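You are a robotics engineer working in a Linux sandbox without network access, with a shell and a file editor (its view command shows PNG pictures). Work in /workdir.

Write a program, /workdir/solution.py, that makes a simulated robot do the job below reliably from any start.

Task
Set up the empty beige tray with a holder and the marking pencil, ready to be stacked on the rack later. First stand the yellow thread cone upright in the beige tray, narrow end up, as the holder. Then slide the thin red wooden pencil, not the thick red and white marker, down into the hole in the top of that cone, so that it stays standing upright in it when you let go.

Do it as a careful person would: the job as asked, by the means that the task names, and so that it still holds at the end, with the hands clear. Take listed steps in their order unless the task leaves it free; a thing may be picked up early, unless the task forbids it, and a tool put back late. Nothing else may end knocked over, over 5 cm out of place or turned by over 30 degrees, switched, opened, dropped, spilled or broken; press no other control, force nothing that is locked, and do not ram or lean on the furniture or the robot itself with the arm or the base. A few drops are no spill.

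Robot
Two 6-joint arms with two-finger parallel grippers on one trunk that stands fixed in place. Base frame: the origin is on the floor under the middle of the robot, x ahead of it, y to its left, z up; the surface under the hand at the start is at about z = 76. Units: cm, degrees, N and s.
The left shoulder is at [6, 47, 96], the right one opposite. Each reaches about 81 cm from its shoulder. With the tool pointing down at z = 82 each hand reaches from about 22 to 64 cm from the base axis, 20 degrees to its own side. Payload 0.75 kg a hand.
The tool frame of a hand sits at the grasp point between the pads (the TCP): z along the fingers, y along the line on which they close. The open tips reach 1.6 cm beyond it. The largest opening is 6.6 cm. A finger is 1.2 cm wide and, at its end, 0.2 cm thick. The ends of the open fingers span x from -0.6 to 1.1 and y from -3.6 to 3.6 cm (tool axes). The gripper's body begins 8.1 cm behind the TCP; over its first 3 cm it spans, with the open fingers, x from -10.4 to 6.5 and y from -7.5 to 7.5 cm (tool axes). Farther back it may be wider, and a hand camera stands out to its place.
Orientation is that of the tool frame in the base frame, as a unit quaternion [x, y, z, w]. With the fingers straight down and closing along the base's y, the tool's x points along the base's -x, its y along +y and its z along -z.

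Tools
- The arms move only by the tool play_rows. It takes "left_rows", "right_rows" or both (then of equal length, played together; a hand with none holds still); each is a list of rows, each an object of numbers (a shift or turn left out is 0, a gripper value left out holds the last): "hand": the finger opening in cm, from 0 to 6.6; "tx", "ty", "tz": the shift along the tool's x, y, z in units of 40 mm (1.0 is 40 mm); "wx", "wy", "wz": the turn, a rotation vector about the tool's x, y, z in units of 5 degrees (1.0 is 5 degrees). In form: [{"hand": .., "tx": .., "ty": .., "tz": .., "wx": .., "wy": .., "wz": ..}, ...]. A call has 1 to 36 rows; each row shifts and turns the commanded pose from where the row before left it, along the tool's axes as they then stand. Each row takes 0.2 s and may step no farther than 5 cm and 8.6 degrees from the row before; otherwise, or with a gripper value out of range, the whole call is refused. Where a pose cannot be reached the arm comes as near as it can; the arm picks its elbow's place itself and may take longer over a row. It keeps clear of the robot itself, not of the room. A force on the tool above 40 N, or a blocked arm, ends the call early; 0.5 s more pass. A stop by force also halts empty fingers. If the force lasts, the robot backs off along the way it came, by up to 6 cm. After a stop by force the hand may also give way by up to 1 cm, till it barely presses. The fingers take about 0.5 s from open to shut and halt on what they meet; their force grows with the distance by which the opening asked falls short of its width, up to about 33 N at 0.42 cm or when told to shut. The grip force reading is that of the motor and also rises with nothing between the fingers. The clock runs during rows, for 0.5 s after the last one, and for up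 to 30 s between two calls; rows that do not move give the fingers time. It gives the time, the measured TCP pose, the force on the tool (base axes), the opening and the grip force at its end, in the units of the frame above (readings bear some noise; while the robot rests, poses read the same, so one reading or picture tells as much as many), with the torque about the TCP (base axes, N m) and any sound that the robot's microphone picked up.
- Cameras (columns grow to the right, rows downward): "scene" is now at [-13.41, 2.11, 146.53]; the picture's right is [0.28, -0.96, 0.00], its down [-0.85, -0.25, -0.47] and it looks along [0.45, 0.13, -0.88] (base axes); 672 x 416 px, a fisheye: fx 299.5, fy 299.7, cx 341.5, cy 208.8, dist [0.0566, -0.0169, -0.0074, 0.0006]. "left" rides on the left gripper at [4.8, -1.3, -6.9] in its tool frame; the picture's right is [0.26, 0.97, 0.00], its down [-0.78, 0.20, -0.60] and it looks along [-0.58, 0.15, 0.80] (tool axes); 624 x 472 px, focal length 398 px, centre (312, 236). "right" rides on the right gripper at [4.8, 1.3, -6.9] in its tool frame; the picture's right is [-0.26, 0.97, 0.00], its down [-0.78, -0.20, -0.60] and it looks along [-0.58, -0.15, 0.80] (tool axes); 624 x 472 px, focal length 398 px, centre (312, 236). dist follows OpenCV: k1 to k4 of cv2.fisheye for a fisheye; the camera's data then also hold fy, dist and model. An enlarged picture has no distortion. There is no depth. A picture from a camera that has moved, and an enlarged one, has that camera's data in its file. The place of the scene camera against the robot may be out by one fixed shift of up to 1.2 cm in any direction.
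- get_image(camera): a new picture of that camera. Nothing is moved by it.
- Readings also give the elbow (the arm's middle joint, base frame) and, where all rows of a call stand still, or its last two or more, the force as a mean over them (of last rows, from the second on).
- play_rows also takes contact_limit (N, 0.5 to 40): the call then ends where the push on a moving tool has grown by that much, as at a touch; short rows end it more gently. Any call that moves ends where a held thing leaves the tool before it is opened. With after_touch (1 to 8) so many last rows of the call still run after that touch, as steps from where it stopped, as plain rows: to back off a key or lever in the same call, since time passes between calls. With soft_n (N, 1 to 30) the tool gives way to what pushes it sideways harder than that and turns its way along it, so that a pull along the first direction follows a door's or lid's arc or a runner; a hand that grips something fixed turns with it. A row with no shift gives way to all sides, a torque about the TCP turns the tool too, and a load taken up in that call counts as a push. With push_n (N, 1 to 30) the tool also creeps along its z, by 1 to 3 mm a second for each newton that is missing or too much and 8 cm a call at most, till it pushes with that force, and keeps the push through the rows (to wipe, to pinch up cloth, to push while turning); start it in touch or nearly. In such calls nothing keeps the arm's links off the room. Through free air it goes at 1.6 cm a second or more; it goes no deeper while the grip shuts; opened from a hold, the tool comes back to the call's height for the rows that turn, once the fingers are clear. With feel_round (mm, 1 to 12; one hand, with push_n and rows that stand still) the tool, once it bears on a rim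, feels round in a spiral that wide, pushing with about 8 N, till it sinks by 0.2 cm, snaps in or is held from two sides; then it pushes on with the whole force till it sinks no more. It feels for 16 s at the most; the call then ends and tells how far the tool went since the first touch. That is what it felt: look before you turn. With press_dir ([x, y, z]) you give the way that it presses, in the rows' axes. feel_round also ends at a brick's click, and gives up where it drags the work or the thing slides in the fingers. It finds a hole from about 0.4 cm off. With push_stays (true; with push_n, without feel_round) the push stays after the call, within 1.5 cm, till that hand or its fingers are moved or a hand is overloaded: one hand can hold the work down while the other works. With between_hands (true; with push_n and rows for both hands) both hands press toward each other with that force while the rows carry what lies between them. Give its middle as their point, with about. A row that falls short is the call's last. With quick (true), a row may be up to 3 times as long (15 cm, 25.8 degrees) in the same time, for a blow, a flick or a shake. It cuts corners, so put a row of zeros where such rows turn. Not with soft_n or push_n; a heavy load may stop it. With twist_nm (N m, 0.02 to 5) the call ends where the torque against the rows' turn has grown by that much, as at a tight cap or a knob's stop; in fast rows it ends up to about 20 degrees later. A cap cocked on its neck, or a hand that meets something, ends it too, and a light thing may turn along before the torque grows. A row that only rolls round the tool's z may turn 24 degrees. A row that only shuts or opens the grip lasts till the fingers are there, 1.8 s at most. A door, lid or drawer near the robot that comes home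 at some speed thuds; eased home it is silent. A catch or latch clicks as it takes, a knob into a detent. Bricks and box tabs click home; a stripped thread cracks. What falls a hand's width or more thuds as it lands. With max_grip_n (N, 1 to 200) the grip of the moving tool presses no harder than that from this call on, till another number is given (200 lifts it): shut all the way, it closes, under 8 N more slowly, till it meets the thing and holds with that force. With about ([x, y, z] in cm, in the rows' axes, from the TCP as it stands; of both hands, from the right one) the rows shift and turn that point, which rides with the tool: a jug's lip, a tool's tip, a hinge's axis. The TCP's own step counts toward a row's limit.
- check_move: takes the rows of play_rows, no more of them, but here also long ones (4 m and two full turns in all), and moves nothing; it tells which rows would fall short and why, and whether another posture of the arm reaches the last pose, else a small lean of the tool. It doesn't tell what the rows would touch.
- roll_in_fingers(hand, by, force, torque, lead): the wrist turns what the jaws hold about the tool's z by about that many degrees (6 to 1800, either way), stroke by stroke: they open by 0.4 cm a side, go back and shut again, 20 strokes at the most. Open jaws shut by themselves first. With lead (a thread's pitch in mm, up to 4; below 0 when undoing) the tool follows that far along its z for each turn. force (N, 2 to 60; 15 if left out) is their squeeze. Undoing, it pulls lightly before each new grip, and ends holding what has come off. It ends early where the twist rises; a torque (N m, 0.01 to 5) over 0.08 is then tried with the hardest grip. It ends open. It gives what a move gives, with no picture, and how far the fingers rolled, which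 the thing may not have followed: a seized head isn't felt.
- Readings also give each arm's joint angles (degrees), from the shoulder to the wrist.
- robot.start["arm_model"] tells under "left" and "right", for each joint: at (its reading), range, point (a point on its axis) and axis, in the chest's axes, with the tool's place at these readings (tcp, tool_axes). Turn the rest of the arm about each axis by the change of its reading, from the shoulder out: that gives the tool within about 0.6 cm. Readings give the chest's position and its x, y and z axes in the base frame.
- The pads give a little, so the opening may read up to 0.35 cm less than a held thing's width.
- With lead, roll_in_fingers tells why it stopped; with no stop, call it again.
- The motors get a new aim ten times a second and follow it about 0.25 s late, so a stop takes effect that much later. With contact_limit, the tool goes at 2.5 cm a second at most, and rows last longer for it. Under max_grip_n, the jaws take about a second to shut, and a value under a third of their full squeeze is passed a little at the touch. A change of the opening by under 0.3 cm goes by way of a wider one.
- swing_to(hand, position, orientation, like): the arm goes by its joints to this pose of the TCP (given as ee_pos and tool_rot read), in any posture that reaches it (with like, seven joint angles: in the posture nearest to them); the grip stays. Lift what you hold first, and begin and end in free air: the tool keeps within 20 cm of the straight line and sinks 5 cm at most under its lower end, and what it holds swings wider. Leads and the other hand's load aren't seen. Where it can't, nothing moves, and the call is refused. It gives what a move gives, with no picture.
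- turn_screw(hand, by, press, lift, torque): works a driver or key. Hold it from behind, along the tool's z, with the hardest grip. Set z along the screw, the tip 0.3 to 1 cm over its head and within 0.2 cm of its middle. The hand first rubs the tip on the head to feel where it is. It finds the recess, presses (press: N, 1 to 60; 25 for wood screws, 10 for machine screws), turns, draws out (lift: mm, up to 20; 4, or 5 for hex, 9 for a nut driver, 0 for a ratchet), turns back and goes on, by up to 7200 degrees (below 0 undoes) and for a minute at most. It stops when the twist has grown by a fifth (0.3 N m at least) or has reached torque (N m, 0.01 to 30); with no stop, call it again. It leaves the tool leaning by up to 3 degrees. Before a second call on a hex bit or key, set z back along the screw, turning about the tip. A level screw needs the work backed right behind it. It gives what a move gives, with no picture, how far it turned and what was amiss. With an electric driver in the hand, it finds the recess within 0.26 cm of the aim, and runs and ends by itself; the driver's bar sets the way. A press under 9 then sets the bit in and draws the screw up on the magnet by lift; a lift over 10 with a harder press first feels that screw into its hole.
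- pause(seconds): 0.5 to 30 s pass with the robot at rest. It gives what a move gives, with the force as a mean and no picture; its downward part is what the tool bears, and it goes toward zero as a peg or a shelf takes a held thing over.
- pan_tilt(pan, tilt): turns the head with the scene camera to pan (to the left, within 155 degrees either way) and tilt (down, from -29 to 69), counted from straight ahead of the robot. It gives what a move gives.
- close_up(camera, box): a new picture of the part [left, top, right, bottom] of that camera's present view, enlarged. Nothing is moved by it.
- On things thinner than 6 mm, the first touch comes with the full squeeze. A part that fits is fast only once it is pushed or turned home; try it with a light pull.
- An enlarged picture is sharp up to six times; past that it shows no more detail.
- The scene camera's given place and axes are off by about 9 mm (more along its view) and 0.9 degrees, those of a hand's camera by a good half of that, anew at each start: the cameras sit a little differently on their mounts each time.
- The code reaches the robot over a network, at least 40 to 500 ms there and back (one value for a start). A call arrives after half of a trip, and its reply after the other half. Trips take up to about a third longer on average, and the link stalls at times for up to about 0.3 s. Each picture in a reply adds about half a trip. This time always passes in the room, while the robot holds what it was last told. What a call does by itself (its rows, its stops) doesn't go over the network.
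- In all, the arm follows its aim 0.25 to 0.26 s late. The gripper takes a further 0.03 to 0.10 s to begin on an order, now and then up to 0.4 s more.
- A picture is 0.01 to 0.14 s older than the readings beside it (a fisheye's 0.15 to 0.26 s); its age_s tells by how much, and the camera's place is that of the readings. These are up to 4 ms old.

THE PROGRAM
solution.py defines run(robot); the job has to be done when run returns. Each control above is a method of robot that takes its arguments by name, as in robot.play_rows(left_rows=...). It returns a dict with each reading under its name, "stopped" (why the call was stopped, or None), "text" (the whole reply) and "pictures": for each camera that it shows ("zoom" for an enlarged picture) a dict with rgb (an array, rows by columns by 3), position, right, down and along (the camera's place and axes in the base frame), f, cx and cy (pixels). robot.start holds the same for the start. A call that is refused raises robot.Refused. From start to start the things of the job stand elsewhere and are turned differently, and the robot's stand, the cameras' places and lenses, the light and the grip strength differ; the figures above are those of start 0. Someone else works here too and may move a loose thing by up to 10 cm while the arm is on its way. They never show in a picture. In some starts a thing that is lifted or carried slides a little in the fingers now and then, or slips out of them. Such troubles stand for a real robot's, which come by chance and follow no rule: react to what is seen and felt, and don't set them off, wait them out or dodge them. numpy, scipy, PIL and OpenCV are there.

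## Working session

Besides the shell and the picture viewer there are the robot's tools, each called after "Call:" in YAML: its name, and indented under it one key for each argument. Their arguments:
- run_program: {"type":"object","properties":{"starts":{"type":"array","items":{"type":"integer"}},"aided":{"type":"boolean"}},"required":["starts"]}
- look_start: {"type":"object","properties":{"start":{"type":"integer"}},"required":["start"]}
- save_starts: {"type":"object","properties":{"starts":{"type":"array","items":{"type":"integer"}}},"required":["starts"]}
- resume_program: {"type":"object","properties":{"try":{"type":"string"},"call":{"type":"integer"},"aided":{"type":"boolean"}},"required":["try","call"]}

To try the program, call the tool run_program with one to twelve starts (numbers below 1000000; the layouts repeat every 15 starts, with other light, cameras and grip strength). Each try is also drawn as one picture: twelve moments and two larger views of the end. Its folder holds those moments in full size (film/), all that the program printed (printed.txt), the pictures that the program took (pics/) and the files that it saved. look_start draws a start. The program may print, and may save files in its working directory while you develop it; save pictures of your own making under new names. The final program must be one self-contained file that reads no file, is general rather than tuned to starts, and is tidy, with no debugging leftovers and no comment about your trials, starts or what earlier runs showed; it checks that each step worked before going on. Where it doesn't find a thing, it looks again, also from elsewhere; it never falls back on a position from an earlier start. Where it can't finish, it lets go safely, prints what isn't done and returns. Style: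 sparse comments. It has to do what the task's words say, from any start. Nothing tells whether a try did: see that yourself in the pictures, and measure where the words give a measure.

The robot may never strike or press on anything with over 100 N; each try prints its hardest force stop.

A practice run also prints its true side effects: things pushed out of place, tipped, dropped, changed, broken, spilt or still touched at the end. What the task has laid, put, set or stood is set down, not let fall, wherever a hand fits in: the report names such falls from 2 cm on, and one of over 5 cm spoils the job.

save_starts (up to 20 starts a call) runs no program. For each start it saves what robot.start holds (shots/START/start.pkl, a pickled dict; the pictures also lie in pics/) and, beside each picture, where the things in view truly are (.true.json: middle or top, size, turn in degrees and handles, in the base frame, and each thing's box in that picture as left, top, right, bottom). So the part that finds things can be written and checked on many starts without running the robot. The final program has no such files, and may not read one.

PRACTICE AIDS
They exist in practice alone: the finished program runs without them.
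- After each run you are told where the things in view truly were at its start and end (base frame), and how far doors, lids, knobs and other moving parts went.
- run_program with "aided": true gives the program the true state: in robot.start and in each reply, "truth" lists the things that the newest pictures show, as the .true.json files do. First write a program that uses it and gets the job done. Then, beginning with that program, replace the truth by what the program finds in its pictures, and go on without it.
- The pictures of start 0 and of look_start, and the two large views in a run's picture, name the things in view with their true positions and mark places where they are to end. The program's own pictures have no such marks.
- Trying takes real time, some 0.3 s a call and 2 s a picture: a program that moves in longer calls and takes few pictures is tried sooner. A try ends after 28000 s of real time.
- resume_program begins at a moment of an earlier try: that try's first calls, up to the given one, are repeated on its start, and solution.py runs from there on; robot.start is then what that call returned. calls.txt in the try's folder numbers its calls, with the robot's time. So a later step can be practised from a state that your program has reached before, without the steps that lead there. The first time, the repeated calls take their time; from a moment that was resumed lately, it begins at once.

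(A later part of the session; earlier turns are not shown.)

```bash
            raise Setback("the pencil is out of reach" if to_free_pencil else "the cone is out of reach")
        self.take_cone(grasp)
        self.carry_cone(goal)
        if self.tray.inside(goal.foot) > 0:
            self.follow_tray(goal)
        self.lower_cone()

    def take_cone(self, grasp):
        arm, cone = grasp.arm, self.cone
        arm.grip(OPEN, max_grip_n=16)
        arm.travel(*grasp.pose(cone, 9.5))
        from_above = find_cone(self.eyes.zoom(cone.at(5.6), 12))
        if from_above and norm(from_above.at(5.6) - cone.at(5.6)) > 1.5:
            raise Setback("the cone has been moved")
        for back, leeway in ((9.5, 7.0), (4.5, 1.8), (0.0, 1.3), (None, 1.3)):
            seen = track_cone(self.eyes.view(arm.side), cone)
            error = seen and seen.at(grasp.height) - cone.at(grasp.height)
            if seen is None or norm(error) > leeway:
                raise Setback("the cone is not where the hand expected it")
            if from_above and back == 9.5:
                self.calibrate(seen.at(grasp.height) - from_above.at(grasp.height))
            self.cone = cone = Rod(cone.foot + error, cone.axis)
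            if back is not None:
                arm.reach(*grasp.pose(cone, back), within=0.25, speed=1.2)
        arm.grip(0)
        self.load, self.holder, self.held = "cone", arm, grasp.held
        self.cone_set_down = False
        if not 3.9 < arm.width < 5.6:
            raise Setback("the fingers did not close on the cone's body")
        self.ground = underside(self.held.carried_to(*arm.pose))

    def held_cone(self):
        """Measures anew how the cone sits in the fingers; gives how far it has slid."""
        arm, before = self.holder, self.held
        seen = track_cone(self.eyes.view(arm.side), before.carried_to(*arm.pose), 12.0)
        if seen is None or arm.width < 1.5:
            raise Setback("the cone has left the fingers")
        held = seen.seen_from(*arm.pose)
        if norm(held.foot - before.foot) > 1.0:
            self.held = Rod(held.foot * [1, 0, 1], unit(held.axis * [1, 0, 1]))
        return norm(self.held.foot - before.foot)

    def carry_cone(self, goal):
        arm, lifted = self.holder, False
        for _ in range(30):
            end = self.cone_pose(arm, self.held, goal)
            share = lifted * min(1.0, 5 / max(apart(end[0], arm.p), 0.1), 25 / max(arm.swing(end), 0.1))
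            p, R = arm.line(arm.pose, end, [share])[0]
            p = p + UP * (self.ground + CARRY_GAP - underside(self.held.carried_to(p, R)))
            width = arm.width
            arm.reach(p, R, within=0.4 if share in (0, 1) else 1.0, speed=1.0, spin=5.0)
            lifted = True
            if (share in (0, 1) or abs(arm.width - width) > 0.08) and self.held_cone() > 0:
                cone = self.held.carried_to(*arm.pose)
                if cone.tilt < 20 and self.free_for_cone(cone.foot):
                    raise Setback("the cone has slid in the fingers")
                lifted = False
            elif share == 1:
                return
        raise Setback("the cone could not be carried to its place")

    def follow_tray(self, goal):
        """Makes sure that the tray is under the cone before it is lowered."""
        for _ in range(3):
            view = self.eyes.zoom(self.tray.centre + 3 * UP, 24)
            tray, clearness = find_tray(view, self.tray.centre, 26)
            if clearness < 0.25 or apart(tray.centre, self.tray.centre) < 1.5:
                return
            goal, self.tray = Rod(goal.foot + tray.centre - self.tray.centre, UP), tray
            if self.holder.joints(*self.cone_pose(self.holder, self.held, goal)) is None:
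                raise Setback("the tray has been moved")
            self.carry_cone(goal)

    def lower_cone(self):
        arm = self.holder
        gap = underside(self.held.carried_to(*arm.pose)) - self.ground
        if gap > 1.6:
            arm.move(arm.p - (gap - 1.3) * UP, speed=0.6)
        arm.press_down()
        self.cone = self.held.carried_to(*arm.pose)
        self.cone_set_down = True
        self.release(OPEN)

    def release(self, opening):
        arm, self.load = self.holder, None
        arm.grip(opening)
        self.back_off(arm)

    def back_off(self, arm):
        arm.move(*arm.nearest(arm.p - 9 * arm.R[:, 2] + 2 * UP, arm.angles(*arm.pose)), speed=1.5)

    # The pencil

    def insertion_poses(self, arm, held, cone):
        """Tool poses with the pencil's point over the hole, for which the way down is free too."""
        for offset in (12, 0, 25, -12):
            facing = heading(arm.bearing(cone.foot) + offset * arm.sign)
            p, R = placing(held, Rod(cone.at(CONE_HEIGHT + 3.5), UP), facing)
            low = p - UP * min(CONE_HEIGHT + 3.5, p[2] - cone.at(CONE_HEIGHT + 1.5)[2])
            if self.possible(arm, [(p, R), (low, R)], 0.8, cone, 0.0) and arm.can_pass([(p, R), (low, R)]):
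                yield p, R

    def pencil_grasps(self, cone):
        """Holds near the eraser first; the others serve to move the pencil to a better place."""
        pencil = self.pencil
        ways = product(self.arms, (14.2, 15.2, 13.2, 11.5, 8.6, 5.5, 3), (90, 105, 75, 120, 60), (0, 10, -10, 20, -20),
                       (0, 180))

        def cost(way):
            arm, height, pitch, lean, flip = way
            return (abs(pitch - 90) / 15 + abs(lean) / 7 + (abs(height - 14.2) if height > 13 and not flip else 5)
                    + apart(pencil.at(height), arm.shoulder) / 100 - arm.sign / 2)

        for arm, height, pitch, lean, flip in sorted(ways, key=cost):
            grasp = Grasp(arm, height, turn(lean * pencil.axis) @ -UP, pitch, flip, 1.2)
            p, R = grasp.pose(pencil)
            low = at_height(p, TABLE + 1.6), R
            if arm.joints(*low) is not None and self.possible(arm, [low, grasp.pose(pencil, 3)], PENCIL_OPENING, cone):
                if self.clearance(self.hover(grasp), PENCIL_OPENING, cone) > 0.5:
                    yield grasp

    def hover(self, grasp):
        p, R = grasp.pose(self.pencil, 11)
        return grasp.arm.nearest(p + 3 * R[:, 0], grasp.arm.angles(p, R))

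    def plan_pencil(self, cone):
        for grasp, _ in zip(self.pencil_grasps(cone), range(80)):
            p, R = grasp.pose(self.pencil)
            if grasp.arm.can_pass(grasp.arm.route(*self.hover(grasp)) + [(p - 0.5 * UP, R)]):
                return grasp
        return None

    def move_pencil(self, grasp):
        arm = self.take_pencil(grasp)
        spot = self.clear_spot(arm)
        arm.move(*arm.nearest(at_height(arm.p, TABLE + 17), arm.angles(*arm.pose)), speed=2.0)
        arm.move(*arm.nearest(at_height(spot, TABLE + 17), arm.angles(*arm.pose)), speed=2.0)
        if self.held.foot[0] > 10:
            arm.move(arm.p, arm.posed(arm.p, 180))
            upright = placing(self.held, Rod(at_height(spot, TABLE + 15), UP), heading(arm.bearing(spot)))
            arm.move(*upright, spin=6.0)
            self.check_swivel()
            self.insert_pencil()
        else:
            self.lay_pencil()

    def take_pencil(self, grasp):
        arm = grasp.arm
        arm.travel(*self.hover(grasp))
        for back, slack in ((3.0, 5.0), (2.0, 1.5), (0.7, 1.0)):
            seen, match = lying_pencil(self.eyes.view(arm.side), self.pencil, slack, self.tray)
            if match < 3 or angle(seen.axis, self.pencil.axis) > 14:
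                raise Setback("the pencil is not where the hand expected it")
            self.pencil = seen
            p, R = grasp.pose(seen)
            if not self.possible(arm, [(p, R)], PENCIL_OPENING, self.cone, -0.2):
                raise Setback("the pencil has been moved")
            if arm.width > PENCIL_OPENING + 0.5:
                arm.grip(PENCIL_OPENING, max_grip_n=200)
            arm.reach(p + back * UP, R, within=0.25, speed=1.5)
        arm.press_down()
        arm.move(arm.p + 0.8 * UP)
        arm.grip(0)
        if not 0.35 < arm.width < 0.95:
            raise Setback("the fingers did not close on the pencil")
        self.load, self.holder, self.held = "pencil", arm, grasp.held
        arm.reach(arm.p + 3 * UP, within=1.0, speed=1.0)
        self.check_grip()
        return arm

    def check_grip(self):
        if self.holder.width < 0.3:
            raise Setback("the pencil has left the fingers")

    def check_swivel(self):
        """Finds out whether the pencil has turned about the line on which the fingers close."""
        self.check_grip()
        p, R = self.holder.pose
        view = self.eyes.zoom(p - 5 * UP, 18)
        pivot = self.held.at(-self.held.foot @ self.held.axis)

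        def turned(Q):
            return Rod(pivot + Q @ (self.held.foot - pivot), Q @ self.held.axis)

        guesses = [turned(euler("Y", -swivel)).carried_to(p, R) for swivel in range(-30, 101, 10)]
        traces = [(*trace_pencil(view, guess, 3.0, (1.5, 12.0)), guess) for guess in guesses]
        normal, clearness, guess = max(traces, key=lambda trace: trace[1])
        if clearness < 0.5:
            raise Setback("the pencil is not to be seen in the fingers")
        axis = crossing([(normal, view.p), (R[:, 1], p)], guess).axis @ R
        if angle(axis, self.held.axis) > 10:
            self.held = turned(turn_onto(self.held.axis, axis))

    def insert_pencil(self):
        arm = self.holder
        watcher = next(other for other in self.arms if other is not arm)
        for _ in range(4):
            pose = next(self.insertion_poses(arm, self.held, self.cone), None)
            if pose is None or norm(self.held.foot) < 11:
                raise Setback("the pencil cannot be put in as it is held")
            way = -75 * arm.sign
            place = self.cone.at(CONE_HEIGHT + 17) - 19 * heading(way)
            watcher.travel(place, euler("ZYZ", [way, 159, -15 * arm.sign]), within=1.5)
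            arm.reach(*pose, within=0.6, speed=2.0)
            if self.lower_pencil(watcher):
                self.release(OPEN)
                return
            self.draw_pencil_out()
            self.cone = find_cone(self.eyes.zoom(self.cone.at(5.6), 20)) or self.cone
            if self.cone.tilt > 6 or self.tray.inside(self.cone.foot) < 3.3:
                raise Setback("the cone no longer stands in the tray")
        raise Setback("the pencil would not go into the hole")

    def watch_pencil(self, watcher, sightings, slack):
        """The pencil against the cone; `sightings` holds the cone as each of the two cameras saw it."""
        self.check_grip()
        views = [self.eyes.zoom(self.cone.at(CONE_HEIGHT + 3), 16), self.eyes.view(watcher.side)]
        cones = [track_cone(view, self.cone) for view in views]
        if not all(cones):
            return None
        hole = views[0].along_ray(cones[0].at(CONE_HEIGHT), self.cone.at(CONE_HEIGHT)[2])
        if apart(hole, self.cone.foot) > 2.5:
            return None
        sightings[:] = sightings or cones
        views = [view.aligned(seen, self.cone) for view, seen in zip(views, sightings)]
        pencil = standing_pencil(views, self.held.carried_to(*self.holder.pose), slack, self.cone)
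        if pencil:
            self.held = pencil.seen_from(*self.holder.pose)
        return pencil

    def lower_pencil(self, watcher):
        """Steers the point into the hole and the pencil down to the tray; false where that fails."""
        arm, hole, sightings = self.holder, self.cone.at(CONE_HEIGHT), []
        for look in range(18):
            pencil = self.watch_pencil(watcher, sightings, 1.5 if look else 3.5)
            if pencil is None:
                return False
            height = (pencil.foot - hole) @ pencil.axis
            miss = norm(pencil.at(-height) - hole)
            fingers = (arm.p - hole)[2]
            if height < -0.2 and miss > 0.6:
                return False
            if height < -9.6 or (height < -8.5 and fingers < 1.8):
                arm.press_down()
                return True
            if height > -0.2:
                sightings.clear()
                straight = pencil.tilt < 2.5 or look > 5
                aimed = straight and miss < (0.22 if height < 1.6 else 0.7)
                goal = (-1.8 if height < 1.6 else 1.0) if aimed else np.clip(height, 0.9, 2.5)
            else:
                goal = max(height - 3.0, -10.3, height - fingers + 1.3)
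            axis = pencil.axis if pencil.tilt < (1.5 if height > 1.6 else 3.0) else UP
            R = turn_onto(pencil.axis, axis) @ arm.R
            arm.reach(hole + goal * axis - R @ self.held.foot, R, within=0.2, speed=0.6, spin=3.0)
        return False

    def draw_pencil_out(self):
        arm = self.holder
        pencil = self.held.carried_to(*arm.pose)
        depth = self.cone.at(CONE_HEIGHT + 3.5)[2] - pencil.foot[2]
        if depth > 0 and pencil.tilt < 20:
            arm.reach(arm.p + depth * pencil.axis, within=0.6, speed=1.0)

    def lay_pencil(self):
        """Lays the pencil on a clear spot; where it hangs askew, the hand goes down round its point."""
        arm = self.holder
        self.draw_pencil_out()
        inserters = [other for other in self.arms if apart(self.cone.foot, other.shoulder) < 78]
        spot = self.clear_spot(arm, *([] if arm in inserters else inserters))
        R = frame(-UP, heading(-90 * arm.sign))
        length, way = norm(self.held.foot), R[:, 0] * (1 if self.held.foot[0] > -4 else -1)
        hang = max(0.0, np.arctan2(self.held.axis @ R.T @ UP, -self.held.axis @ R.T @ way))
        end = spot + (8.6 - length) * way + 2.4 * UP
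        arm.move(*arm.nearest(at_height(spot, max(arm.p[2], TABLE + 17)), arm.angles(*arm.pose)), speed=2.0)
        arm.move(*arm.nearest(arm.p, arm.angles(spot, R)))
        arc = [end + length * ((1 - np.cos(a)) * way + np.sin(a) * UP) for a in np.linspace(hang, 0, 2 + int(hang * 4))]
        for p in [arc[0] + 3 * UP, *arc]:
            arm.move(p, R, speed=1.2)
        arm.press_down()
        self.pencil = Rod(at_height(spot, TABLE + 0.4) + 8.6 * way, -way)
        self.release(PENCIL_OPENING)

    # Setbacks

    def let_go(self):
        """Sets down what is held, opens the hands and takes them away."""
        with suppress(Setback):
            if self.load == "pencil" and self.holder.width > 0.3:
                self.lay_pencil()
            elif self.load == "cone" and self.holder.width > 3:
                foot = self.held.carried_to(*self.holder.pose).foot
                if not self.free_for_cone(foot) and underside(self.held.carried_to(*self.holder.pose)) > self.ground + 1:
                    self.carry_cone(Rod(self.clear_spot(self.holder), UP))
                self.lower_cone()
        self.load = None
        for arm in self.arms:
            with suppress(Setback):
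                if arm.width < OPEN - 0.5:
                    arm.grip(PENCIL_OPENING if arm.p[2] < TABLE + 4 and arm.width < 3 else OPEN)
            with suppress(Setback):
                if arm.p[2] < TRAVEL_HEIGHT - 5:
                    self.back_off(arm)


def run(robot):
    job = Job(robot)
    for _ in range(ATTEMPTS):
        try:
            if job.step():
                print("Done: the cone stands in the tray and the pencil stands in the cone.")
                return
        except (Setback, robot.Refused) as setback:
            print(f"Setback: {setback}")
            job.let_go()
    with suppress(Setback):
        for arm in job.arms:
            arm.park()
    print("Not done:", "" if job.cone_done else "the cone does not stand in the tray, and",
          "the pencil does not stand in the cone.")
E
cat > dev/harness.py <<'E'


# ---- development harness ----
import traceback as _tb, functools as _ft
np.set_printoptions(precision=2, suppress=True, linewidth=200)
_log = []
_state = dict(n=0, T={}, t=0)
def _f(x):
    if isinstance(x, Rod): return f'Rod({np.round(x.foot,2)},{np.round(x.axis,2)},tilt {x.tilt:.1f})'
    if isinstance(x, Grasp): return f'Grasp({x.arm.side},h{x.height},side{np.round(x.side,2)},p{x.pitch},f{x.flip},roll{x.roll and round(x.roll)})'
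    if isinstance(x, Tray): return f'Tray({np.round(x.centre,1)},{x.yaw})'
    if isinstance(x, Arm): return x.side
    if isinstance(x, (tuple, list)): return '(' + ','.join(map(_f, x)) + ')'
    if isinstance(x, np.ndarray): return str(np.round(x, 2)) if x.size <= 3 else '.'
    if isinstance(x, float): return f'{x:.2f}'
    if isinstance(x, (View, Job)): return ''
    return str(x)
def _L(s): _log.append(f"{_state['n']:3d} {_state['t']:5.1f} {s}")
class _Proxy:
    def __init__(s, r): s._r = r; s.start = r.start; s.Refused = r.Refused
    def __getattr__(s, name):
        f = getattr(s._r, name)
        def call(**k):
            r = f(**k); _state['n'] += 1; _state['t'] = r.get('time_s', _state['t'])
            for t in r.get('truth', []):
                n = t['name']
                if n == 'thread cone' and t['centre'][2] > 87 and t['centre'][1] > 22 and t['centre'][0] > 52: continue
                if n in ('thread cone', 'pencil', 'button tray'):
                    v = (t['centre'], t['yaw'], t['tilt']); o = _state['T'].get(n)
                    if o is None or norm(np.array(o[0]) - v[0]) > 0.25 or abs(o[2] - v[2]) > 2:
                        _state['T'][n] = v; _L(f'      T {n} {v}')
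            if name == 'play_rows':
                sd = 'left' if 'left_rows' in k else 'right'; rows = k[sd + '_rows']
                o = {a: b for a, b in k.items() if 'rows' not in a and a != 'press_dir'}
                _L(f"    > {sd[0]} n{len(rows)} {rows[0].get('hand','')} {o or ''} p{r[sd+'_ee_pos']} F{r[sd+'_force']} w{r[sd+'_grip_width']} q{np.round(r[sd+'_joint angles']).astype(int).tolist()} {r['stopped'] or ''} {'SHORT' if 'short' in r['text'] else ''} {[l for l in r['text'].splitlines() if 'sound' in l.lower() or 'heard' in l.lower()] or ''}")
            if name == 'check_move' and 'short' in r['text']: _L('    ? ' + r['text'][:200])
            return r
        return call
def _wrap(owner, name):
    f = owner[name] if isinstance(owner, dict) else getattr(owner, name)
    @_ft.wraps(f)
    def g(*a, **k):
        if not isinstance(owner, dict): _L(f'{name}({",".join(filter(None,map(_f,a)))})')
        r = f(*a, **k)
        if r is not None or isinstance(owner, dict): _L(f'  {name} -> {_f(r)}')
        return r
    if isinstance(owner, dict): owner[name] = g
    else: setattr(owner, name, g)
for _n in 'find_cone track_cone find_tray lying_pencil standing_pencil holds_pencil'.split(): _wrap(globals(), _n)
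for _n in 'survey calibrate clear_spot take_cone held_cone carry_cone follow_tray lower_cone plan_pencil take_pencil check_swivel insert_pencil lower_pencil draw_pencil_out lay_pencil let_go release'.split():
    if hasattr(Job, _n): _wrap(Job, _n)
_run, _print = run, print
def print(*a): _L('PRINT ' + ' '.join(map(str, a))); _print(*a)
def run(robot):
    try: _run(_Proxy(robot))
    except BaseException: _log.append(_tb.format_exc()); raise
    finally: open('log.txt', 'w').write('\n'.join(_log) + '\n')
E
cat > build <<'E'
#!/bin/bash
cd /workdir/dev; if [ "$1" = final ]; then cat p1_geom.py p2_see.py p3_arm.py p4_job.py > ../solution.py; else cat p1_geom.py p2_see.py p3_arm.py p4_job.py harness.py $1 > ../solution.py; fi; cd ..; python3 -m py_compile solution.py && wc -l solution.py
E
chmod +x build; ./build
```

```text
1269 solution.py
```

Call:
run_program:
  starts: [3]
  aided: true

```text
start 3: the program ran to its end; ended at 210 s after 156 calls; force stops 0; side effects: none; picture: runs/008_start3/film.png
truly, at the start (base frame, cm): thread cone middle [42.1, -3.7, 81.8], turned 64.0 degrees; button tray middle [46.4, 15.5, 77.0], turned -141.0 degrees; pencil middle [52.0, -20.4, 76.4], turned -155.0 degrees
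truly, at the end (base frame, cm): thread cone middle [43.2, 17.7, 82.2], turned 68.0 degrees; button tray middle [46.5, 15.7, 77.0], turned -141.0 degrees; pencil middle [43.2, 17.9, 85.0], turned 42.0 degrees; marker pen middle [44.5, -42.0, 76.9], turned 90.0 degrees
truly, parts that move: table drawer slides from 0 (shut) to 220 (open) mm: 0 at the start, 0 to 0 on the way, 0 at the end; lamp button slides from 0 (shut) to 2 (open) mm: -0 at the start, -0 to -0 on the way, -0 at the end; lamp gooseneck turns from 0 (shut) to -30 (open) degrees: 0.2 at the start, 0.2 to 0.2 on the way, 0.2 at the end; presser foot lifter turns from 0 (shut) to 70 (open) degrees: -0 at the start, -0 to -0 on the way, -0 at the end
Setback: the cone has been moved
Done: the cone stands in the tray and the pencil stands in the cone.
```

```bash
cd /workdir; cut -c1-190 runs/008_start3/log.txt | grep -v "    > " | head -150
```

```text
  0   0.0 survey()
  1   5.6       T thread cone ([42.1, -3.7, 81.8], 64.0, 0)
  1   5.6       T button tray ([46.4, 15.5, 77.0], -141.0, 0)
  1   5.6       T pencil ([52.0, -20.4, 76.4], -155.0, 0)
  6  12.7   find_cone -> Rod([39.16 -2.22 76.2 ],[0. 0. 1.],tilt 0.0)
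  7  12.7   find_cone -> Rod([39.4  -2.25 76.22],[0. 0. 1.],tilt 0.0)
  8  12.7   find_tray -> (Tray([43.3 17.  76. ],39),0.91)
  9  12.7 take_cone(Grasp(right,h7.4,side[0.6 0.8 0. ],p120,f0.0,roll0.0))
 12  23.3       T thread cone ([39.6, -10.5, 81.8], 59.0, 0)
 13  24.1       T thread cone ([39.4, -11.1, 81.8], 59.0, 0)
 14  24.1   find_cone -> Rod([36.63 -9.52 76.33],[0. 0. 1.],tilt 0.0)
 14  24.1 PRINT Setback: the cone has been moved
 14  24.1 let_go()
 15  27.8 survey()
 20  35.1   find_cone -> Rod([36.81 -9.56 76.22],[0. 0. 1.],tilt 0.0)
 21  35.1   find_tray -> (Tray([43.3 17.  76. ],39),0.93)
 22  35.1 take_cone(Grasp(right,h7.4,side[0.64 0.77 0.  ],p120,f0.0,roll0.0))
 26  44.2   find_cone -> Rod([36.83 -9.57 76.22],[0. 0. 1.],tilt 0.0)
 27  44.2   track_cone -> Rod([ 39.49 -11.65  75.82],[0.02 0.02 1.  ],tilt 1.3)
 27  44.2 calibrate([ 2.77 -1.95 -0.4 ])
 32  48.5   track_cone -> Rod([ 39.62 -11.46  75.91],[0.01 0.02 1.  ],tilt 1.1)
 35  51.4   track_cone -> Rod([ 39.26 -11.72  75.78],[0.02 0.03 1.  ],tilt 1.8)
 37  53.2   track_cone -> Rod([ 39.26 -11.63  75.86],[0.01 0.02 1.  ],tilt 1.3)
 38  55.4 carry_cone(Rod([43.27 17.02 76.4 ],[0. 0. 1.],tilt 0.0))
 39  57.1       T thread cone ([39.2, -11.2, 84.0], 59.0, 1)
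 40  58.3       T thread cone ([39.4, -10.9, 85.5], 59.0, 1)
 40  58.3 held_cone()
 41  58.3   track_cone -> Rod([ 39.3  -11.35  79.6 ],[-0. -0.  1.],tilt 0.1)
 41  58.3   held_cone -> 0.00
 42  60.5       T thread cone ([40.0, -6.2, 86.9], 61.0, 2)
 43  61.5       T thread cone ([40.0, -6.0, 85.6], 61.0, 1)
 44  63.5       T thread cone ([40.7, -1.0, 85.5], 63.0, 1)
 45  65.4       T thread cone ([41.3, 4.0, 85.5], 65.0, 1)
 46  67.4       T thread cone ([42.1, 8.9, 85.5], 66.0, 1)
 47  69.0       T thread cone ([42.4, 12.0, 85.3], 66.0, 1)
 49  70.5       T thread cone ([42.4, 12.3, 85.4], 67.0, 1)
 51  72.5       T thread cone ([42.5, 12.6, 85.3], 67.0, 2)
 53  74.2       T thread cone ([42.4, 13.0, 85.3], 67.0, 2)
 54  76.0       T thread cone ([43.1, 17.4, 85.3], 68.0, 1)
 54  76.0 held_cone()
 55  76.0   track_cone -> Rod([42.96 16.97 79.51],[0.   0.01 1.  ],tilt 0.5)
 55  76.0   held_cone -> 0.00
 55  76.0 follow_tray(Rod([43.27 17.02 76.4 ],[0. 0. 1.],tilt 0.0))
 56  76.0   find_tray -> (Tray([45.7 15.1 76. ],39),0.38)
 56  76.0 lower_cone()
 57  78.9       T thread cone ([43.1, 17.5, 83.1], 68.0, 1)
 58  80.8       T thread cone ([43.2, 17.7, 82.2], 68.0, 0)
 59  82.8 release(6.60)
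 61  87.7 survey()
 67  98.2   find_cone -> Rod([43.26 17.05 76.23],[0. 0. 1.],tilt 0.0)
 68  98.2   find_tray -> (Tray([46.  15.1 76. ],39),0.73)
 69  98.2   holds_pencil -> False
 71  98.2   lying_pencil -> (Rod([ 44.5  -24.48  76.4 ],[0.89 0.45 0.  ],tilt 90.0),15.10)
 71  98.2 plan_pencil(Rod([43.26 17.05 76.23],[0. 0. 1.],tilt 0.0))
 72  98.2   plan_pencil -> Grasp(right,h14.2,side[ 0.  0. -1.],p90,f0,roll3)
 72  98.2 take_pencil(Grasp(right,h14.2,side[ 0.  0. -1.],p90,f0,roll3))
 78 112.7   lying_pencil -> (Rod([ 44.21 -23.98  76.4 ],[0.9  0.43 0.  ],tilt 90.0),7.72)
 84 119.1   lying_pencil -> (Rod([ 44.3  -24.01  76.4 ],[0.9  0.43 0.  ],tilt 90.0),5.78)
 86 120.0   lying_pencil -> (Rod([ 44.3 -24.   76.4],[0.9  0.43 0.  ],tilt 90.0),5.67)
 92 128.0       T pencil ([52.0, -20.3, 76.4], -154.0, 3)
 93 129.6       T pencil ([51.3, -20.7, 77.2], -154.0, 4)
 94 130.9       T pencil ([52.0, -20.3, 79.5], -154.0, 3)
 94 130.9   take_pencil -> right
 94 130.9 clear_spot(right)
 94 130.9   clear_spot -> [ 50.  -21.5  76. ]
 95 133.3       T pencil ([50.4, -21.0, 91.6], -154.0, 3)
 96 134.9       T pencil ([45.3, -23.9, 92.2], -154.0, 4)
 98 140.6       T pencil ([49.7, -21.0, 101.9], 33.0, 93)
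 98 140.6 check_swivel()
 99 140.6 insert_pencil()
103 151.4       T pencil ([43.4, 17.2, 99.2], -22.0, 90)
104 152.2       T pencil ([42.9, 17.6, 99.4], -43.0, 90)
104 152.2 lower_pencil(left)
106 152.2   track_cone -> Rod([44.1  17.39 75.02],[0.02 0.   1.  ],tilt 1.0)
106 152.2   track_cone -> Rod([42.07 16.32 77.29],[0.07 0.02 1.  ],tilt 4.3)
106 152.2   standing_pencil -> Rod([43.03 16.77 90.92],[-0.  0.  1.],tilt 0.3)
107 154.5       T pencil ([43.1, 17.9, 97.8], -20.0, 90)
108 155.5       T pencil ([43.1, 18.0, 97.5], 44.0, 90)
109 156.3       T pencil ([43.1, 17.9, 97.2], 12.0, 90)
111 156.3   track_cone -> Rod([44.1  17.39 75.02],[0.02 0.   1.  ],tilt 1.0)
111 156.3   track_cone -> Rod([42.07 16.32 77.29],[0.07 0.02 1.  ],tilt 4.3)
111 156.3   standing_pencil -> Rod([43.27 17.28 88.74],[-0.01 -0.    1.  ],tilt 0.4)
112 157.8       T pencil ([43.1, 17.8, 96.8], -39.0, 90)
113 158.8       T pencil ([43.0, 17.7, 96.5], -95.0, 90)
117 160.7   track_cone -> Rod([44.1  17.39 75.03],[0.02 0.   1.  ],tilt 1.0)
117 160.7   track_cone -> Rod([42.06 16.33 77.27],[0.07 0.02 1.  ],tilt 4.2)
117 160.7   standing_pencil -> Rod([43.09 16.87 87.8 ],[0.   0.01 1.  ],tilt 0.7)
118 162.7       T pencil ([43.0, 17.8, 97.0], -108.0, 89)
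119 163.5       T pencil ([43.2, 17.8, 97.2], -96.0, 89)
121 163.5   track_cone -> Rod([44.11 17.39 75.02],[0.02 0.   1.  ],tilt 1.0)
121 163.5   track_cone -> Rod([42.06 16.33 77.28],[0.07 0.02 1.  ],tilt 4.3)
121 163.5   standing_pencil -> Rod([43.34 17.04 88.62],[0.   0.01 1.  ],tilt 0.8)
122 165.9       T pencil ([43.4, 17.9, 97.7], 42.0, 91)
123 167.8       T pencil ([43.1, 17.8, 95.1], -46.0, 90)
124 168.6       T pencil ([43.1, 17.8, 94.7], -75.0, 90)
126 168.6   track_cone -> Rod([44.1  17.39 75.03],[0.02 0.   1.  ],tilt 1.0)
126 168.6   track_cone -> Rod([42.04 16.36 77.3 ],[0.07 0.02 1.  ],tilt 4.3)
126 168.6   standing_pencil -> Rod([43.17 17.03 86.3 ],[-0.    0.01  1.  ],tilt 0.5)
127 171.6       T pencil ([43.1, 17.8, 91.5], -96.0, 89)
129 173.2       T pencil ([43.4, 17.6, 91.5], -59.0, 90)
130 174.0       T pencil ([43.1, 17.7, 91.4], -135.0, 90)
132 174.0   track_cone -> Rod([44.13 17.4  74.99],[0.02 0.   1.  ],tilt 1.0)
132 174.0   track_cone -> Rod([42.08 16.31 77.3 ],[0.07 0.02 1.  ],tilt 4.2)
132 174.0   standing_pencil -> Rod([43.13 16.85 82.93],[0.01 0.01 1.  ],tilt 0.8)
133 176.9       T pencil ([43.0, 17.7, 88.9], -108.0, 89)
134 177.9       T pencil ([43.1, 17.9, 88.5], -106.0, 90)
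136 177.9   track_cone -> Rod([44.14 17.41 74.98],[0.01 0.   1.  ],tilt 0.8)
136 177.9   track_cone -> Rod([42.06 16.36 77.33],[0.07 0.02 1.  ],tilt 4.2)
136 177.9   standing_pencil -> Rod([43.28 17.12 79.85],[-0.01  0.01  1.  ],tilt 0.5)
137 180.3       T pencil ([43.0, 17.8, 86.1], -135.0, 90)
140 181.1   track_cone -> Rod([44.1  17.4  75.02],[0.02 0.   1.  ],tilt 1.1)
140 181.1   track_cone -> Rod([42.06 16.36 77.34],[0.07 0.03 1.  ],tilt 4.3)
140 181.1   standing_pencil -> Rod([43.28 17.34 77.42],[-0.   -0.01  1.  ],tilt 0.7)
141 184.1       T pencil ([43.2, 17.8, 85.0], 101.0, 90)
142 186.0   lower_pencil -> True
142 186.0 release(6.60)
144 190.8 survey()
154 208.6   find_cone -> Rod([43.25 17.05 76.23],[0. 0. 1.],tilt 0.0)
155 208.6   find_tray -> (Tray([46.1 15.4 76. ],39),0.72)
156 208.6   holds_pencil -> True
156 208.6 PRINT Done: the cone stands in the tray and the pencil stands in the cone.
```

```bash
cd /workdir; grep "    > " runs/008_start3/log.txt | awk '$1>=37 && $1<=143' | cut -c1-150 | sed 's/  */ /g'
```

```text
 38 55.4 > r n3 0.0 p[39.53, -11.4, 83.25] F[-3.6, -4.1, 3.4] w4.89 q[44, 26, 0, 128, -10, -35, 5] 
 39 57.1 > r n6 p[39.38, -11.54, 85.47] F[6.3, 6.4, -13.0] w4.89 q[44, 21, 0, 128, -12, -28, 7] 
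 40 58.3 > r n3 p[39.55, -11.34, 87.04] F[7.3, 8.0, -11.0] w4.89 q[44, 20, 0, 128, -12, -28, 8] 
 42 60.5 > r n7 p[40.19, -6.63, 88.41] F[-7.7, -8.4, 3.8] w4.89 q[48, 22, 0, 120, -10, -24, 7] 
 43 61.5 > r n2 p[40.22, -6.34, 87.12] F[-7.3, -10.0, 2.9] w4.89 q[48, 24, 0, 119, -11, -23, 8] 
 44 63.5 > r n7 p[40.94, -1.41, 86.99] F[-7.9, -10.6, 3.1] w4.89 q[51, 30, 0, 108, -11, -18, 9] 
 45 65.4 > r n7 p[41.52, 3.59, 87.0] F[-8.7, -12.8, 2.6] w4.89 q[54, 35, 0, 96, -12, -12, 10] 
 46 67.4 > r n7 p[42.24, 8.55, 86.99] F[-7.4, -16.0, 3.7] w4.89 q[56, 42, 0, 83, -14, -6, 13] 
 47 69.0 > r n7 p[42.58, 11.61, 86.85] F[-3.8, -17.1, 5.6] w4.89 q[58, 47, 0, 74, -22, -1, 22] SHORT 
 48 69.8 > r n3 p[42.59, 11.72, 86.86] F[-3.2, -17.2, 5.2] w4.89 q[58, 47, 0, 74, -23, -1, 23] SHORT 
 49 70.5 > r n3 p[42.6, 11.9, 86.88] F[-2.3, -16.4, 5.7] w4.89 q[58, 47, 0, 73, -25, -1, 24] SHORT 
 50 71.5 > r n3 p[42.62, 12.1, 86.9] F[-3.5, -15.7, 5.4] w4.89 q[58, 48, 0, 72, -26, 0, 26] SHORT 
 51 72.5 > r n7 p[42.66, 12.24, 86.78] F[-2.6, -16.0, 6.9] w4.89 q[58, 48, 0, 72, -27, 0, 27] SHORT 
 52 73.3 > r n7 p[42.6, 12.33, 86.75] F[-2.7, -15.1, 6.4] w4.89 q[58, 48, 0, 72, -28, 0, 27] SHORT 
 53 74.2 > r n7 p[42.57, 12.64, 86.84] F[-1.2, -16.4, 6.3] w4.89 q[58, 49, 0, 71, -28, 0, 28] SHORT 
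 54 76.0 > r n6 p[43.24, 17.07, 86.89] F[-13.1, -24.2, 2.3] w4.89 q[60, 58, 0, 52, 0, 11, 0] 
 57 78.9 > r n6 p[43.22, 17.13, 84.67] F[-9.6, -14.5, 5.1] w4.89 q[60, 60, 0, 51, 0, 9, 0] 
 58 80.8 > r n7 {'push_n': 2.5} p[43.34, 17.34, 83.71] F[-9.1, -18.0, 8.5] w4.89 q[60, 62, 0, 50, 0, 7, 1] 
 59 82.8 > r n7 {'push_n': 2.5} p[43.35, 17.38, 83.71] F[-11.7, -19.0, 8.2] w4.89 q[60, 62, 0, 50, 0, 7, 1] 
 60 85.0 > r n3 6.6 p[43.33, 17.39, 83.7] F[3.4, 7.6, -0.1] w6.6 q[60, 62, 0, 50, 2, 7, -2] 
 61 87.7 > r n10 p[39.34, 10.37, 87.2] F[10.9, 15.7, -7.3] w6.6 q[60, 42, 0, 82, 4, -2, -4] 
 62 89.5 > r n6 p[39.22, 10.1, 99.59] F[0.2, 0.7, -8.7] w6.6 q[60, 30, 0, 76, -1, 15, 0] 
 63 91.2 > r n6 p[36.08, 10.23, 112.05] F[1.4, 1.2, -6.9] w6.6 q[62, 24, 0, 62, 0, 35, 0] 
 64 97.4 > r n28 p[27.66, -50.34, 111.81] F[-7.1, 3.1, -9.0] w6.6 q[-12, -26, 0, 104, 4, 101, -4] 
 65 98.2 > r n1 p[28.04, -50.08, 111.94] F[-6.7, 1.2, -9.0] w6.6 q[-8, -25, 0, 103, 0, 102, 0] 
 73 108.8 > r n19 p[54.02, -20.31, 99.56] F[-23.3, -13.2, -7.1] w6.6 q[29, 48, 0, 27, 0, 106, 3] 
 74 110.4 > r n5 p[54.49, -19.33, 88.05] F[12.3, 7.0, 2.8] w6.6 q[30, 48, 0, 49, 0, 84, 3] 
 75 111.2 > r n1 p[54.35, -19.39, 87.63] F[12.1, 7.8, -1.2] w6.6 q[30, 48, 0, 50, 0, 83, 3] 
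 76 111.9 > r n1 p[54.38, -19.5, 87.99] F[25.4, 15.1, 0.3] w6.6 q[30, 47, 0, 50, 0, 83, 3] 
 77 112.7 > r n1 p[54.35, -19.58, 88.25] F[-0.4, 0.4, -7.2] w6.6 q[30, 47, 0, 50, 0, 84, 3] 
 79 114.2 > r n3 2.6 {'max_grip_n': 200} p[54.41, -19.62, 88.41] F[11.9, 7.0, -4.7] w2.57 q[30, 47, 0, 50, 0, 84, 3] 
 80 116.4 > r n8 p[57.75, -17.66, 82.98] F[-26.4, -15.5, -0.2] w2.57 q[30, 60, 0, 36, 0, 82, 4] 
 81 117.6 > r n3 p[57.08, -17.75, 80.97] F[-3.4, -2.7, 3.4] w2.57 q[30, 60, 0, 39, 0, 80, 4] 
 82 118.3 > r n1 p[56.88, -17.87, 80.26] F[-22.9, -12.7, 2.2] w2.57 q[30, 61, 0, 38, 0, 81, 4] 
 83 119.1 > r n1 p[56.91, -17.87, 80.38] F[-20.5, -11.5, 1.3] w2.57 q[30, 61, 0, 38, 0, 81, 4] 
 85 120.0 > r n1 p[57.09, -17.8, 79.83] F[-23.8, -13.5, 3.3] w2.57 q[30, 62, 0, 37, 0, 81, 4] 
 87 121.1 > r n2 p[57.33, -17.65, 78.68] F[4.4, 1.6, 4.2] w2.57 q[30, 63, 0, 38, 0, 78, 4] 
 88 121.9 > r n1 p[57.1, -17.77, 78.23] F[4.3, 2.3, 5.3] w2.57 q[30, 63, 0, 39, 0, 78, 4] 
 89 123.9 > r n7 {'push_n': 2.5} p[56.99, -17.85, 77.64] F[-4.0, -2.6, 10.2] w2.57 q[30, 63, 0, 39, 0, 78, 4] 
 90 125.8 > r n7 {'push_n': 2.5} p[56.98, -17.85, 77.65] F[-4.0, -2.9, 7.6] w2.57 q[30, 63, 0, 39, 0, 78, 4] 
 91 126.6 > r n1 p[56.8, -17.93, 77.79] F[-22.3, -14.2, 1.1] w2.6 q[30, 63, 0, 39, 0, 79, 4] 
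 92 128.0 > r n3 0.0 p[56.81, -17.92, 77.81] F[-14.0, -8.5, 2.7] w0.59 q[30, 63, 0, 39, 0, 79, 4] 
 93 129.6 > r n5 p[56.18, -18.31, 78.39] F[0.9, -0.6, -7.5] w0.59 q[30, 63, 0, 38, 0, 82, 4] 
 94 130.9 > r n4 p[56.84, -17.9, 80.89] F[-0.5, -0.4, -8.2] w0.59 q[30, 61, 0, 37, 0, 83, 4] 
 95 133.3 > r n9 p[55.33, -18.73, 92.99] F[0.6, 0.7, -7.7] w0.59 q[30, 52, 0, 32, 0, 97, 4] 
 96 134.9 > r n5 p[50.16, -21.58, 93.68] F[21.2, 10.9, 1.5] w0.59 q[30, 33, 0, 65, 0, 82, 4] 
 97 135.7 > r n1 p[50.13, -21.48, 93.66] F[11.4, 6.0, -2.9] w0.59 q[30, 33, 0, 66, 0, 82, 0] 
 98 140.6 > r n21 p[48.59, -22.27, 107.26] F[1.1, 1.4, 6.2] w0.59 q[30, 1, 0, 129, -2, -42, 1] 
101 144.4 > l n14 p[36.04, 35.66, 105.17] F[-0.5, 1.4, 5.1] w6.59 q[9, -14, 0, 109, 19, 77, -55] 
102 145.4 > l n2 p[37.95, 35.23, 104.4] F[-12.4, 1.7, -5.2] w6.59 q[9, -9, 0, 106, 20, 76, -55] 
103 151.4 > r n27 p[43.31, 15.67, 104.85] F[-9.9, -17.4, 1.0] w0.59 q[55, 43, 0, 64, -46, -23, 43] 
104 152.2 > r n1 p[42.84, 16.06, 104.98] F[-8.0, -14.5, -0.3] w0.59 q[55, 43, 0, 63, -47, -23, 44] 
107 154.5 > r n5 p[43.0, 16.41, 103.41] F[-7.1, -13.2, 4.0] w0.59 q[55, 45, 0, 63, -45, -24, 42] 
108 155.5 > r n2 p[43.06, 16.47, 103.1] F[-5.5, -7.1, 4.0] w0.59 q[55, 46, 0, 63, -44, -24, 41] 
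109 156.3 > r n1 p[43.04, 16.39, 102.82] F[2.0, 5.7, 4.0] w0.59 q[55, 46, 0, 63, -43, -25, 40] 
112 157.8 > r n1 p[43.05, 16.24, 102.38] F[5.1, 8.4, 2.5] w0.59 q[55, 46, 0, 64, -43, -25, 40] 
113 158.8 > r n2 p[43.03, 16.21, 102.09] F[5.6, 11.7, -2.1] w0.59 q[55, 46, 0, 64, -43, -25, 40] 
114 159.8 > r n2 p[43.12, 16.14, 102.14] F[8.1, 12.6, -2.8] w0.59 q[55, 46, 0, 64, -42, -25, 39] 
115 160.7 > r n2 p[43.01, 16.18, 102.02] F[6.2, 9.0, -5.6] w0.59 q[55, 46, 0, 64, -43, -25, 40] 
118 162.7 > r n3 p[43.07, 16.35, 102.59] F[-2.4, -2.3, -7.2] w0.59 q[55, 46, 0, 63, -46, -24, 43] 
119 163.5 > r n1 p[43.2, 16.35, 102.84] F[0.5, -1.9, -6.6] w0.59 q[55, 46, 0, 63, -46, -24, 43] 
122 165.9 > r n6 p[43.23, 16.23, 103.3] F[3.0, 5.2, 4.0] w0.59 q[55, 46, 0, 63, -41, -26, 37] 
123 167.8 > r n7 p[43.06, 16.28, 100.67] F[1.5, 3.5, 4.8] w0.59 q[55, 47, 0, 64, -41, -27, 37] 
124 168.6 > r n1 p[43.03, 16.28, 100.3] F[0.8, 0.3, 3.9] w0.59 q[55, 48, 0, 64, -41, -27, 37] 
127 171.6 > r n7 p[43.08, 16.39, 97.13] F[-1.4, -1.0, 4.7] w0.59 q[55, 51, 0, 65, -37, -29, 33] 
128 172.4 > r n1 p[43.19, 16.23, 96.93] F[4.0, 5.7, 2.7] w0.59 q[55, 51, 0, 65, -37, -29, 33] 
129 173.2 > r n1 p[43.35, 16.15, 97.07] F[4.5, 5.5, 1.0] w0.59 q[55, 51, 0, 65, -36, -30, 31] 
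130 174.0 > r n1 p[43.11, 16.23, 97.0] F[0.7, 2.1, 0.8] w0.59 q[55, 51, 0, 65, -36, -30, 32] 
133 176.9 > r n7 p[43.06, 16.27, 94.47] F[-9.2, -15.7, 6.0] w0.59 q[55, 53, 0, 65, -34, -32, 30] 
134 177.9 > r n2 p[43.14, 16.35, 94.06] F[-8.0, -12.3, 6.6] w0.59 q[55, 54, 0, 64, -33, -32, 29] 
137 180.3 > r n6 p[43.04, 16.34, 91.66] F[-10.4, -15.6, 6.9] w0.59 q[55, 57, 0, 64, -32, -35, 27] 
138 181.1 > r n1 p[43.15, 16.27, 91.68] F[-9.4, -10.3, 6.1] w0.59 q[55, 57, 0, 64, -32, -35, 27] 
141 184.1 > r n7 {'push_n': 2.5} p[43.23, 16.26, 90.56] F[-9.5, -13.1, 9.1] w0.59 q[55, 59, 0, 64, -31, -36, 26] 
142 186.0 > r n7 {'push_n': 2.5} p[43.28, 16.26, 90.56] F[-8.5, -10.9, 7.3] w0.59 q[55, 59, 0, 63, -31, -36, 26] 
143 188.4 > r n3 6.6 p[43.32, 16.27, 90.52] F[-1.7, -2.9, -0.2] w6.55 q[55, 59, 0, 63, -31, -36, 26] 
```

```bash
cd /workdir; grep "    > " runs/008_start3/log.txt | awk '$1<37 || $1>143' | cut -c1-150 | sed 's/  */ /g'; cat runs/008_start3/calls.txt | sed -n 1,12p; ls runs/008_start3/pics | head -12
```

```text
 1 5.6 > r n25 p[27.89, -50.09, 111.62] F[-4.1, 1.0, -8.6] w6.61 q[-9, -25, 0, 104, 1, 102, -1] 
 2 11.2 > l n25 p[27.9, 50.15, 111.72] F[-3.9, -2.3, -8.7] w6.59 q[-9, -25, 0, 103, 1, 102, -1] 
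 10 16.1 > r n3 6.6 {'max_grip_n': 16} p[27.92, -50.13, 111.77] F[-1.1, 1.3, -2.5] w6.61 q[-9, -25, 0, 103, 1, 102, -1] 
 11 21.5 > r n24 p[34.64, -9.36, 99.59] F[-6.6, -8.7, 0.7] w6.61 q[53, -2, 0, 125, -5, -2, 4] 
 12 23.3 > r n6 p[34.78, -8.36, 89.06] F[2.1, 1.3, 6.6] w6.61 q[54, 15, 0, 130, 2, -26, -1] 
 13 24.1 > r n1 p[34.33, -8.65, 88.45] F[-0.2, 2.6, 4.9] w6.61 q[54, 15, 0, 131, 0, -26, 0] 
 15 27.8 > r n10 p[29.77, -14.96, 93.95] F[8.2, 8.3, -8.1] w6.61 q[54, -6, 0, 144, 0, -17, 0] 
 16 29.0 > r n3 p[29.48, -15.22, 99.41] F[0.6, 1.3, -9.8] w6.61 q[54, -16, 0, 139, -1, -2, 1] 
 17 34.4 > r n24 p[27.72, -50.18, 112.07] F[-7.8, 1.5, -10.6] w6.61 q[-10, -25, 0, 103, 2, 102, -2] 
 18 35.1 > r n1 p[27.96, -50.16, 112.02] F[-8.5, -0.7, -8.3] w6.61 q[-8, -25, 0, 103, 0, 102, 0] 
 23 37.3 > r n3 6.6 {'max_grip_n': 16} p[27.99, -50.16, 112.06] F[-7.3, -0.6, -7.1] w6.61 q[-8, -25, 0, 103, 0, 102, 0] 
 24 42.4 > r n23 p[31.83, -16.09, 100.14] F[-0.1, -0.1, 6.8] w6.61 q[50, -15, 0, 138, -2, -2, 1] 
 25 44.2 > r n6 p[31.76, -15.81, 88.44] F[1.8, 2.1, 7.8] w6.61 q[51, 7, 0, 146, 1, -32, -1] 
 28 46.2 > r n4 p[34.03, -17.92, 87.59] F[-6.7, -3.7, 5.7] w6.61 q[42, 9, 0, 146, -13, -35, 7] 
 29 46.9 > r n1 p[34.27, -18.04, 87.62] F[-6.4, -3.2, 2.4] w6.61 q[42, 9, 0, 146, -14, -35, 7] 
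 30 47.7 > r n1 p[34.4, -17.96, 87.65] F[-1.7, -3.6, -6.5] w6.61 q[42, 9, 0, 145, -13, -34, 7] 
 31 48.5 > r n1 p[34.4, -17.88, 87.7] F[2.0, -1.2, -10.9] w6.61 q[42, 9, 0, 145, -13, -34, 6] 
 33 50.4 > r n6 p[37.26, -14.28, 86.61] F[-7.2, -8.1, 5.6] w6.61 q[44, 16, 0, 136, -10, -34, 5] 
 34 51.4 > r n2 p[37.22, -14.24, 85.55] F[-4.7, -6.4, 7.2] w6.61 q[44, 18, 0, 136, -9, -35, 4] 
 36 53.2 > r n5 p[39.44, -11.54, 83.25] F[-5.9, -8.4, 5.8] w6.61 q[44, 26, 0, 128, -10, -35, 5] 
144 190.8 > r n9 p[40.42, 7.7, 89.68] F[9.1, 13.0, -10.7] w6.55 q[52, 45, 0, 93, -25, -49, 17] 
145 192.4 > r n5 p[40.27, 7.41, 99.89] F[3.0, 4.6, -8.9] w6.55 q[52, 32, 0, 94, -31, -38, 26] 
146 194.2 > r n6 p[36.16, 7.59, 111.86] F[0.7, 0.2, -8.2] w6.55 q[55, 18, 0, 92, -48, -25, 45] 
147 200.9 > r n31 p[27.75, -50.32, 112.33] F[-6.9, 2.8, -9.7] w6.55 q[-13, -26, 0, 103, -175, -102, 175] 
148 201.7 > r n2 p[27.74, -50.37, 112.34] F[-5.2, 2.7, -6.6] w6.55 q[-13, -26, 0, 103, -175, -102, 175] SHORT 
149 202.7 > r n2 p[27.8, -50.42, 112.25] F[-5.1, 2.1, -4.2] w6.55 q[-13, -25, 0, 103, -175, -102, 175] SHORT 
150 203.7 > r n2 p[27.88, -50.46, 112.14] F[-5.5, 0.0, -4.2] w6.55 q[-13, -25, 0, 103, -175, -102, 175] SHORT 
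151 205.1 > l n4 p[36.22, 35.29, 111.0] F[1.1, 0.7, -7.9] w6.59 q[9, -12, 0, 96, 20, 89, -51] 
152 208.6 > l n15 p[28.2, 49.82, 112.65] F[11.9, 0.8, 7.7] w6.59 q[-8, -25, 0, 102, 1, 102, 0] 
1 5.6 s play_rows
2 11.2 s play_rows
3 12.7 s pan_tilt
4 12.7 s get_image
5 12.8 s get_image
6 13.0 s close_up
7 13.3 s close_up
8 13.7 s close_up
9 15.0 s check_move
10 16.1 s play_rows
11 21.5 s play_rows
12 23.3 s play_rows
000_left.json
000_left.png
000_right.json
000_right.png
000_scene.json
000_scene.png
006_scene.json
006_scene.png
007_scene.json
007_scene.png
008_zoom.json
008_zoom.png
```

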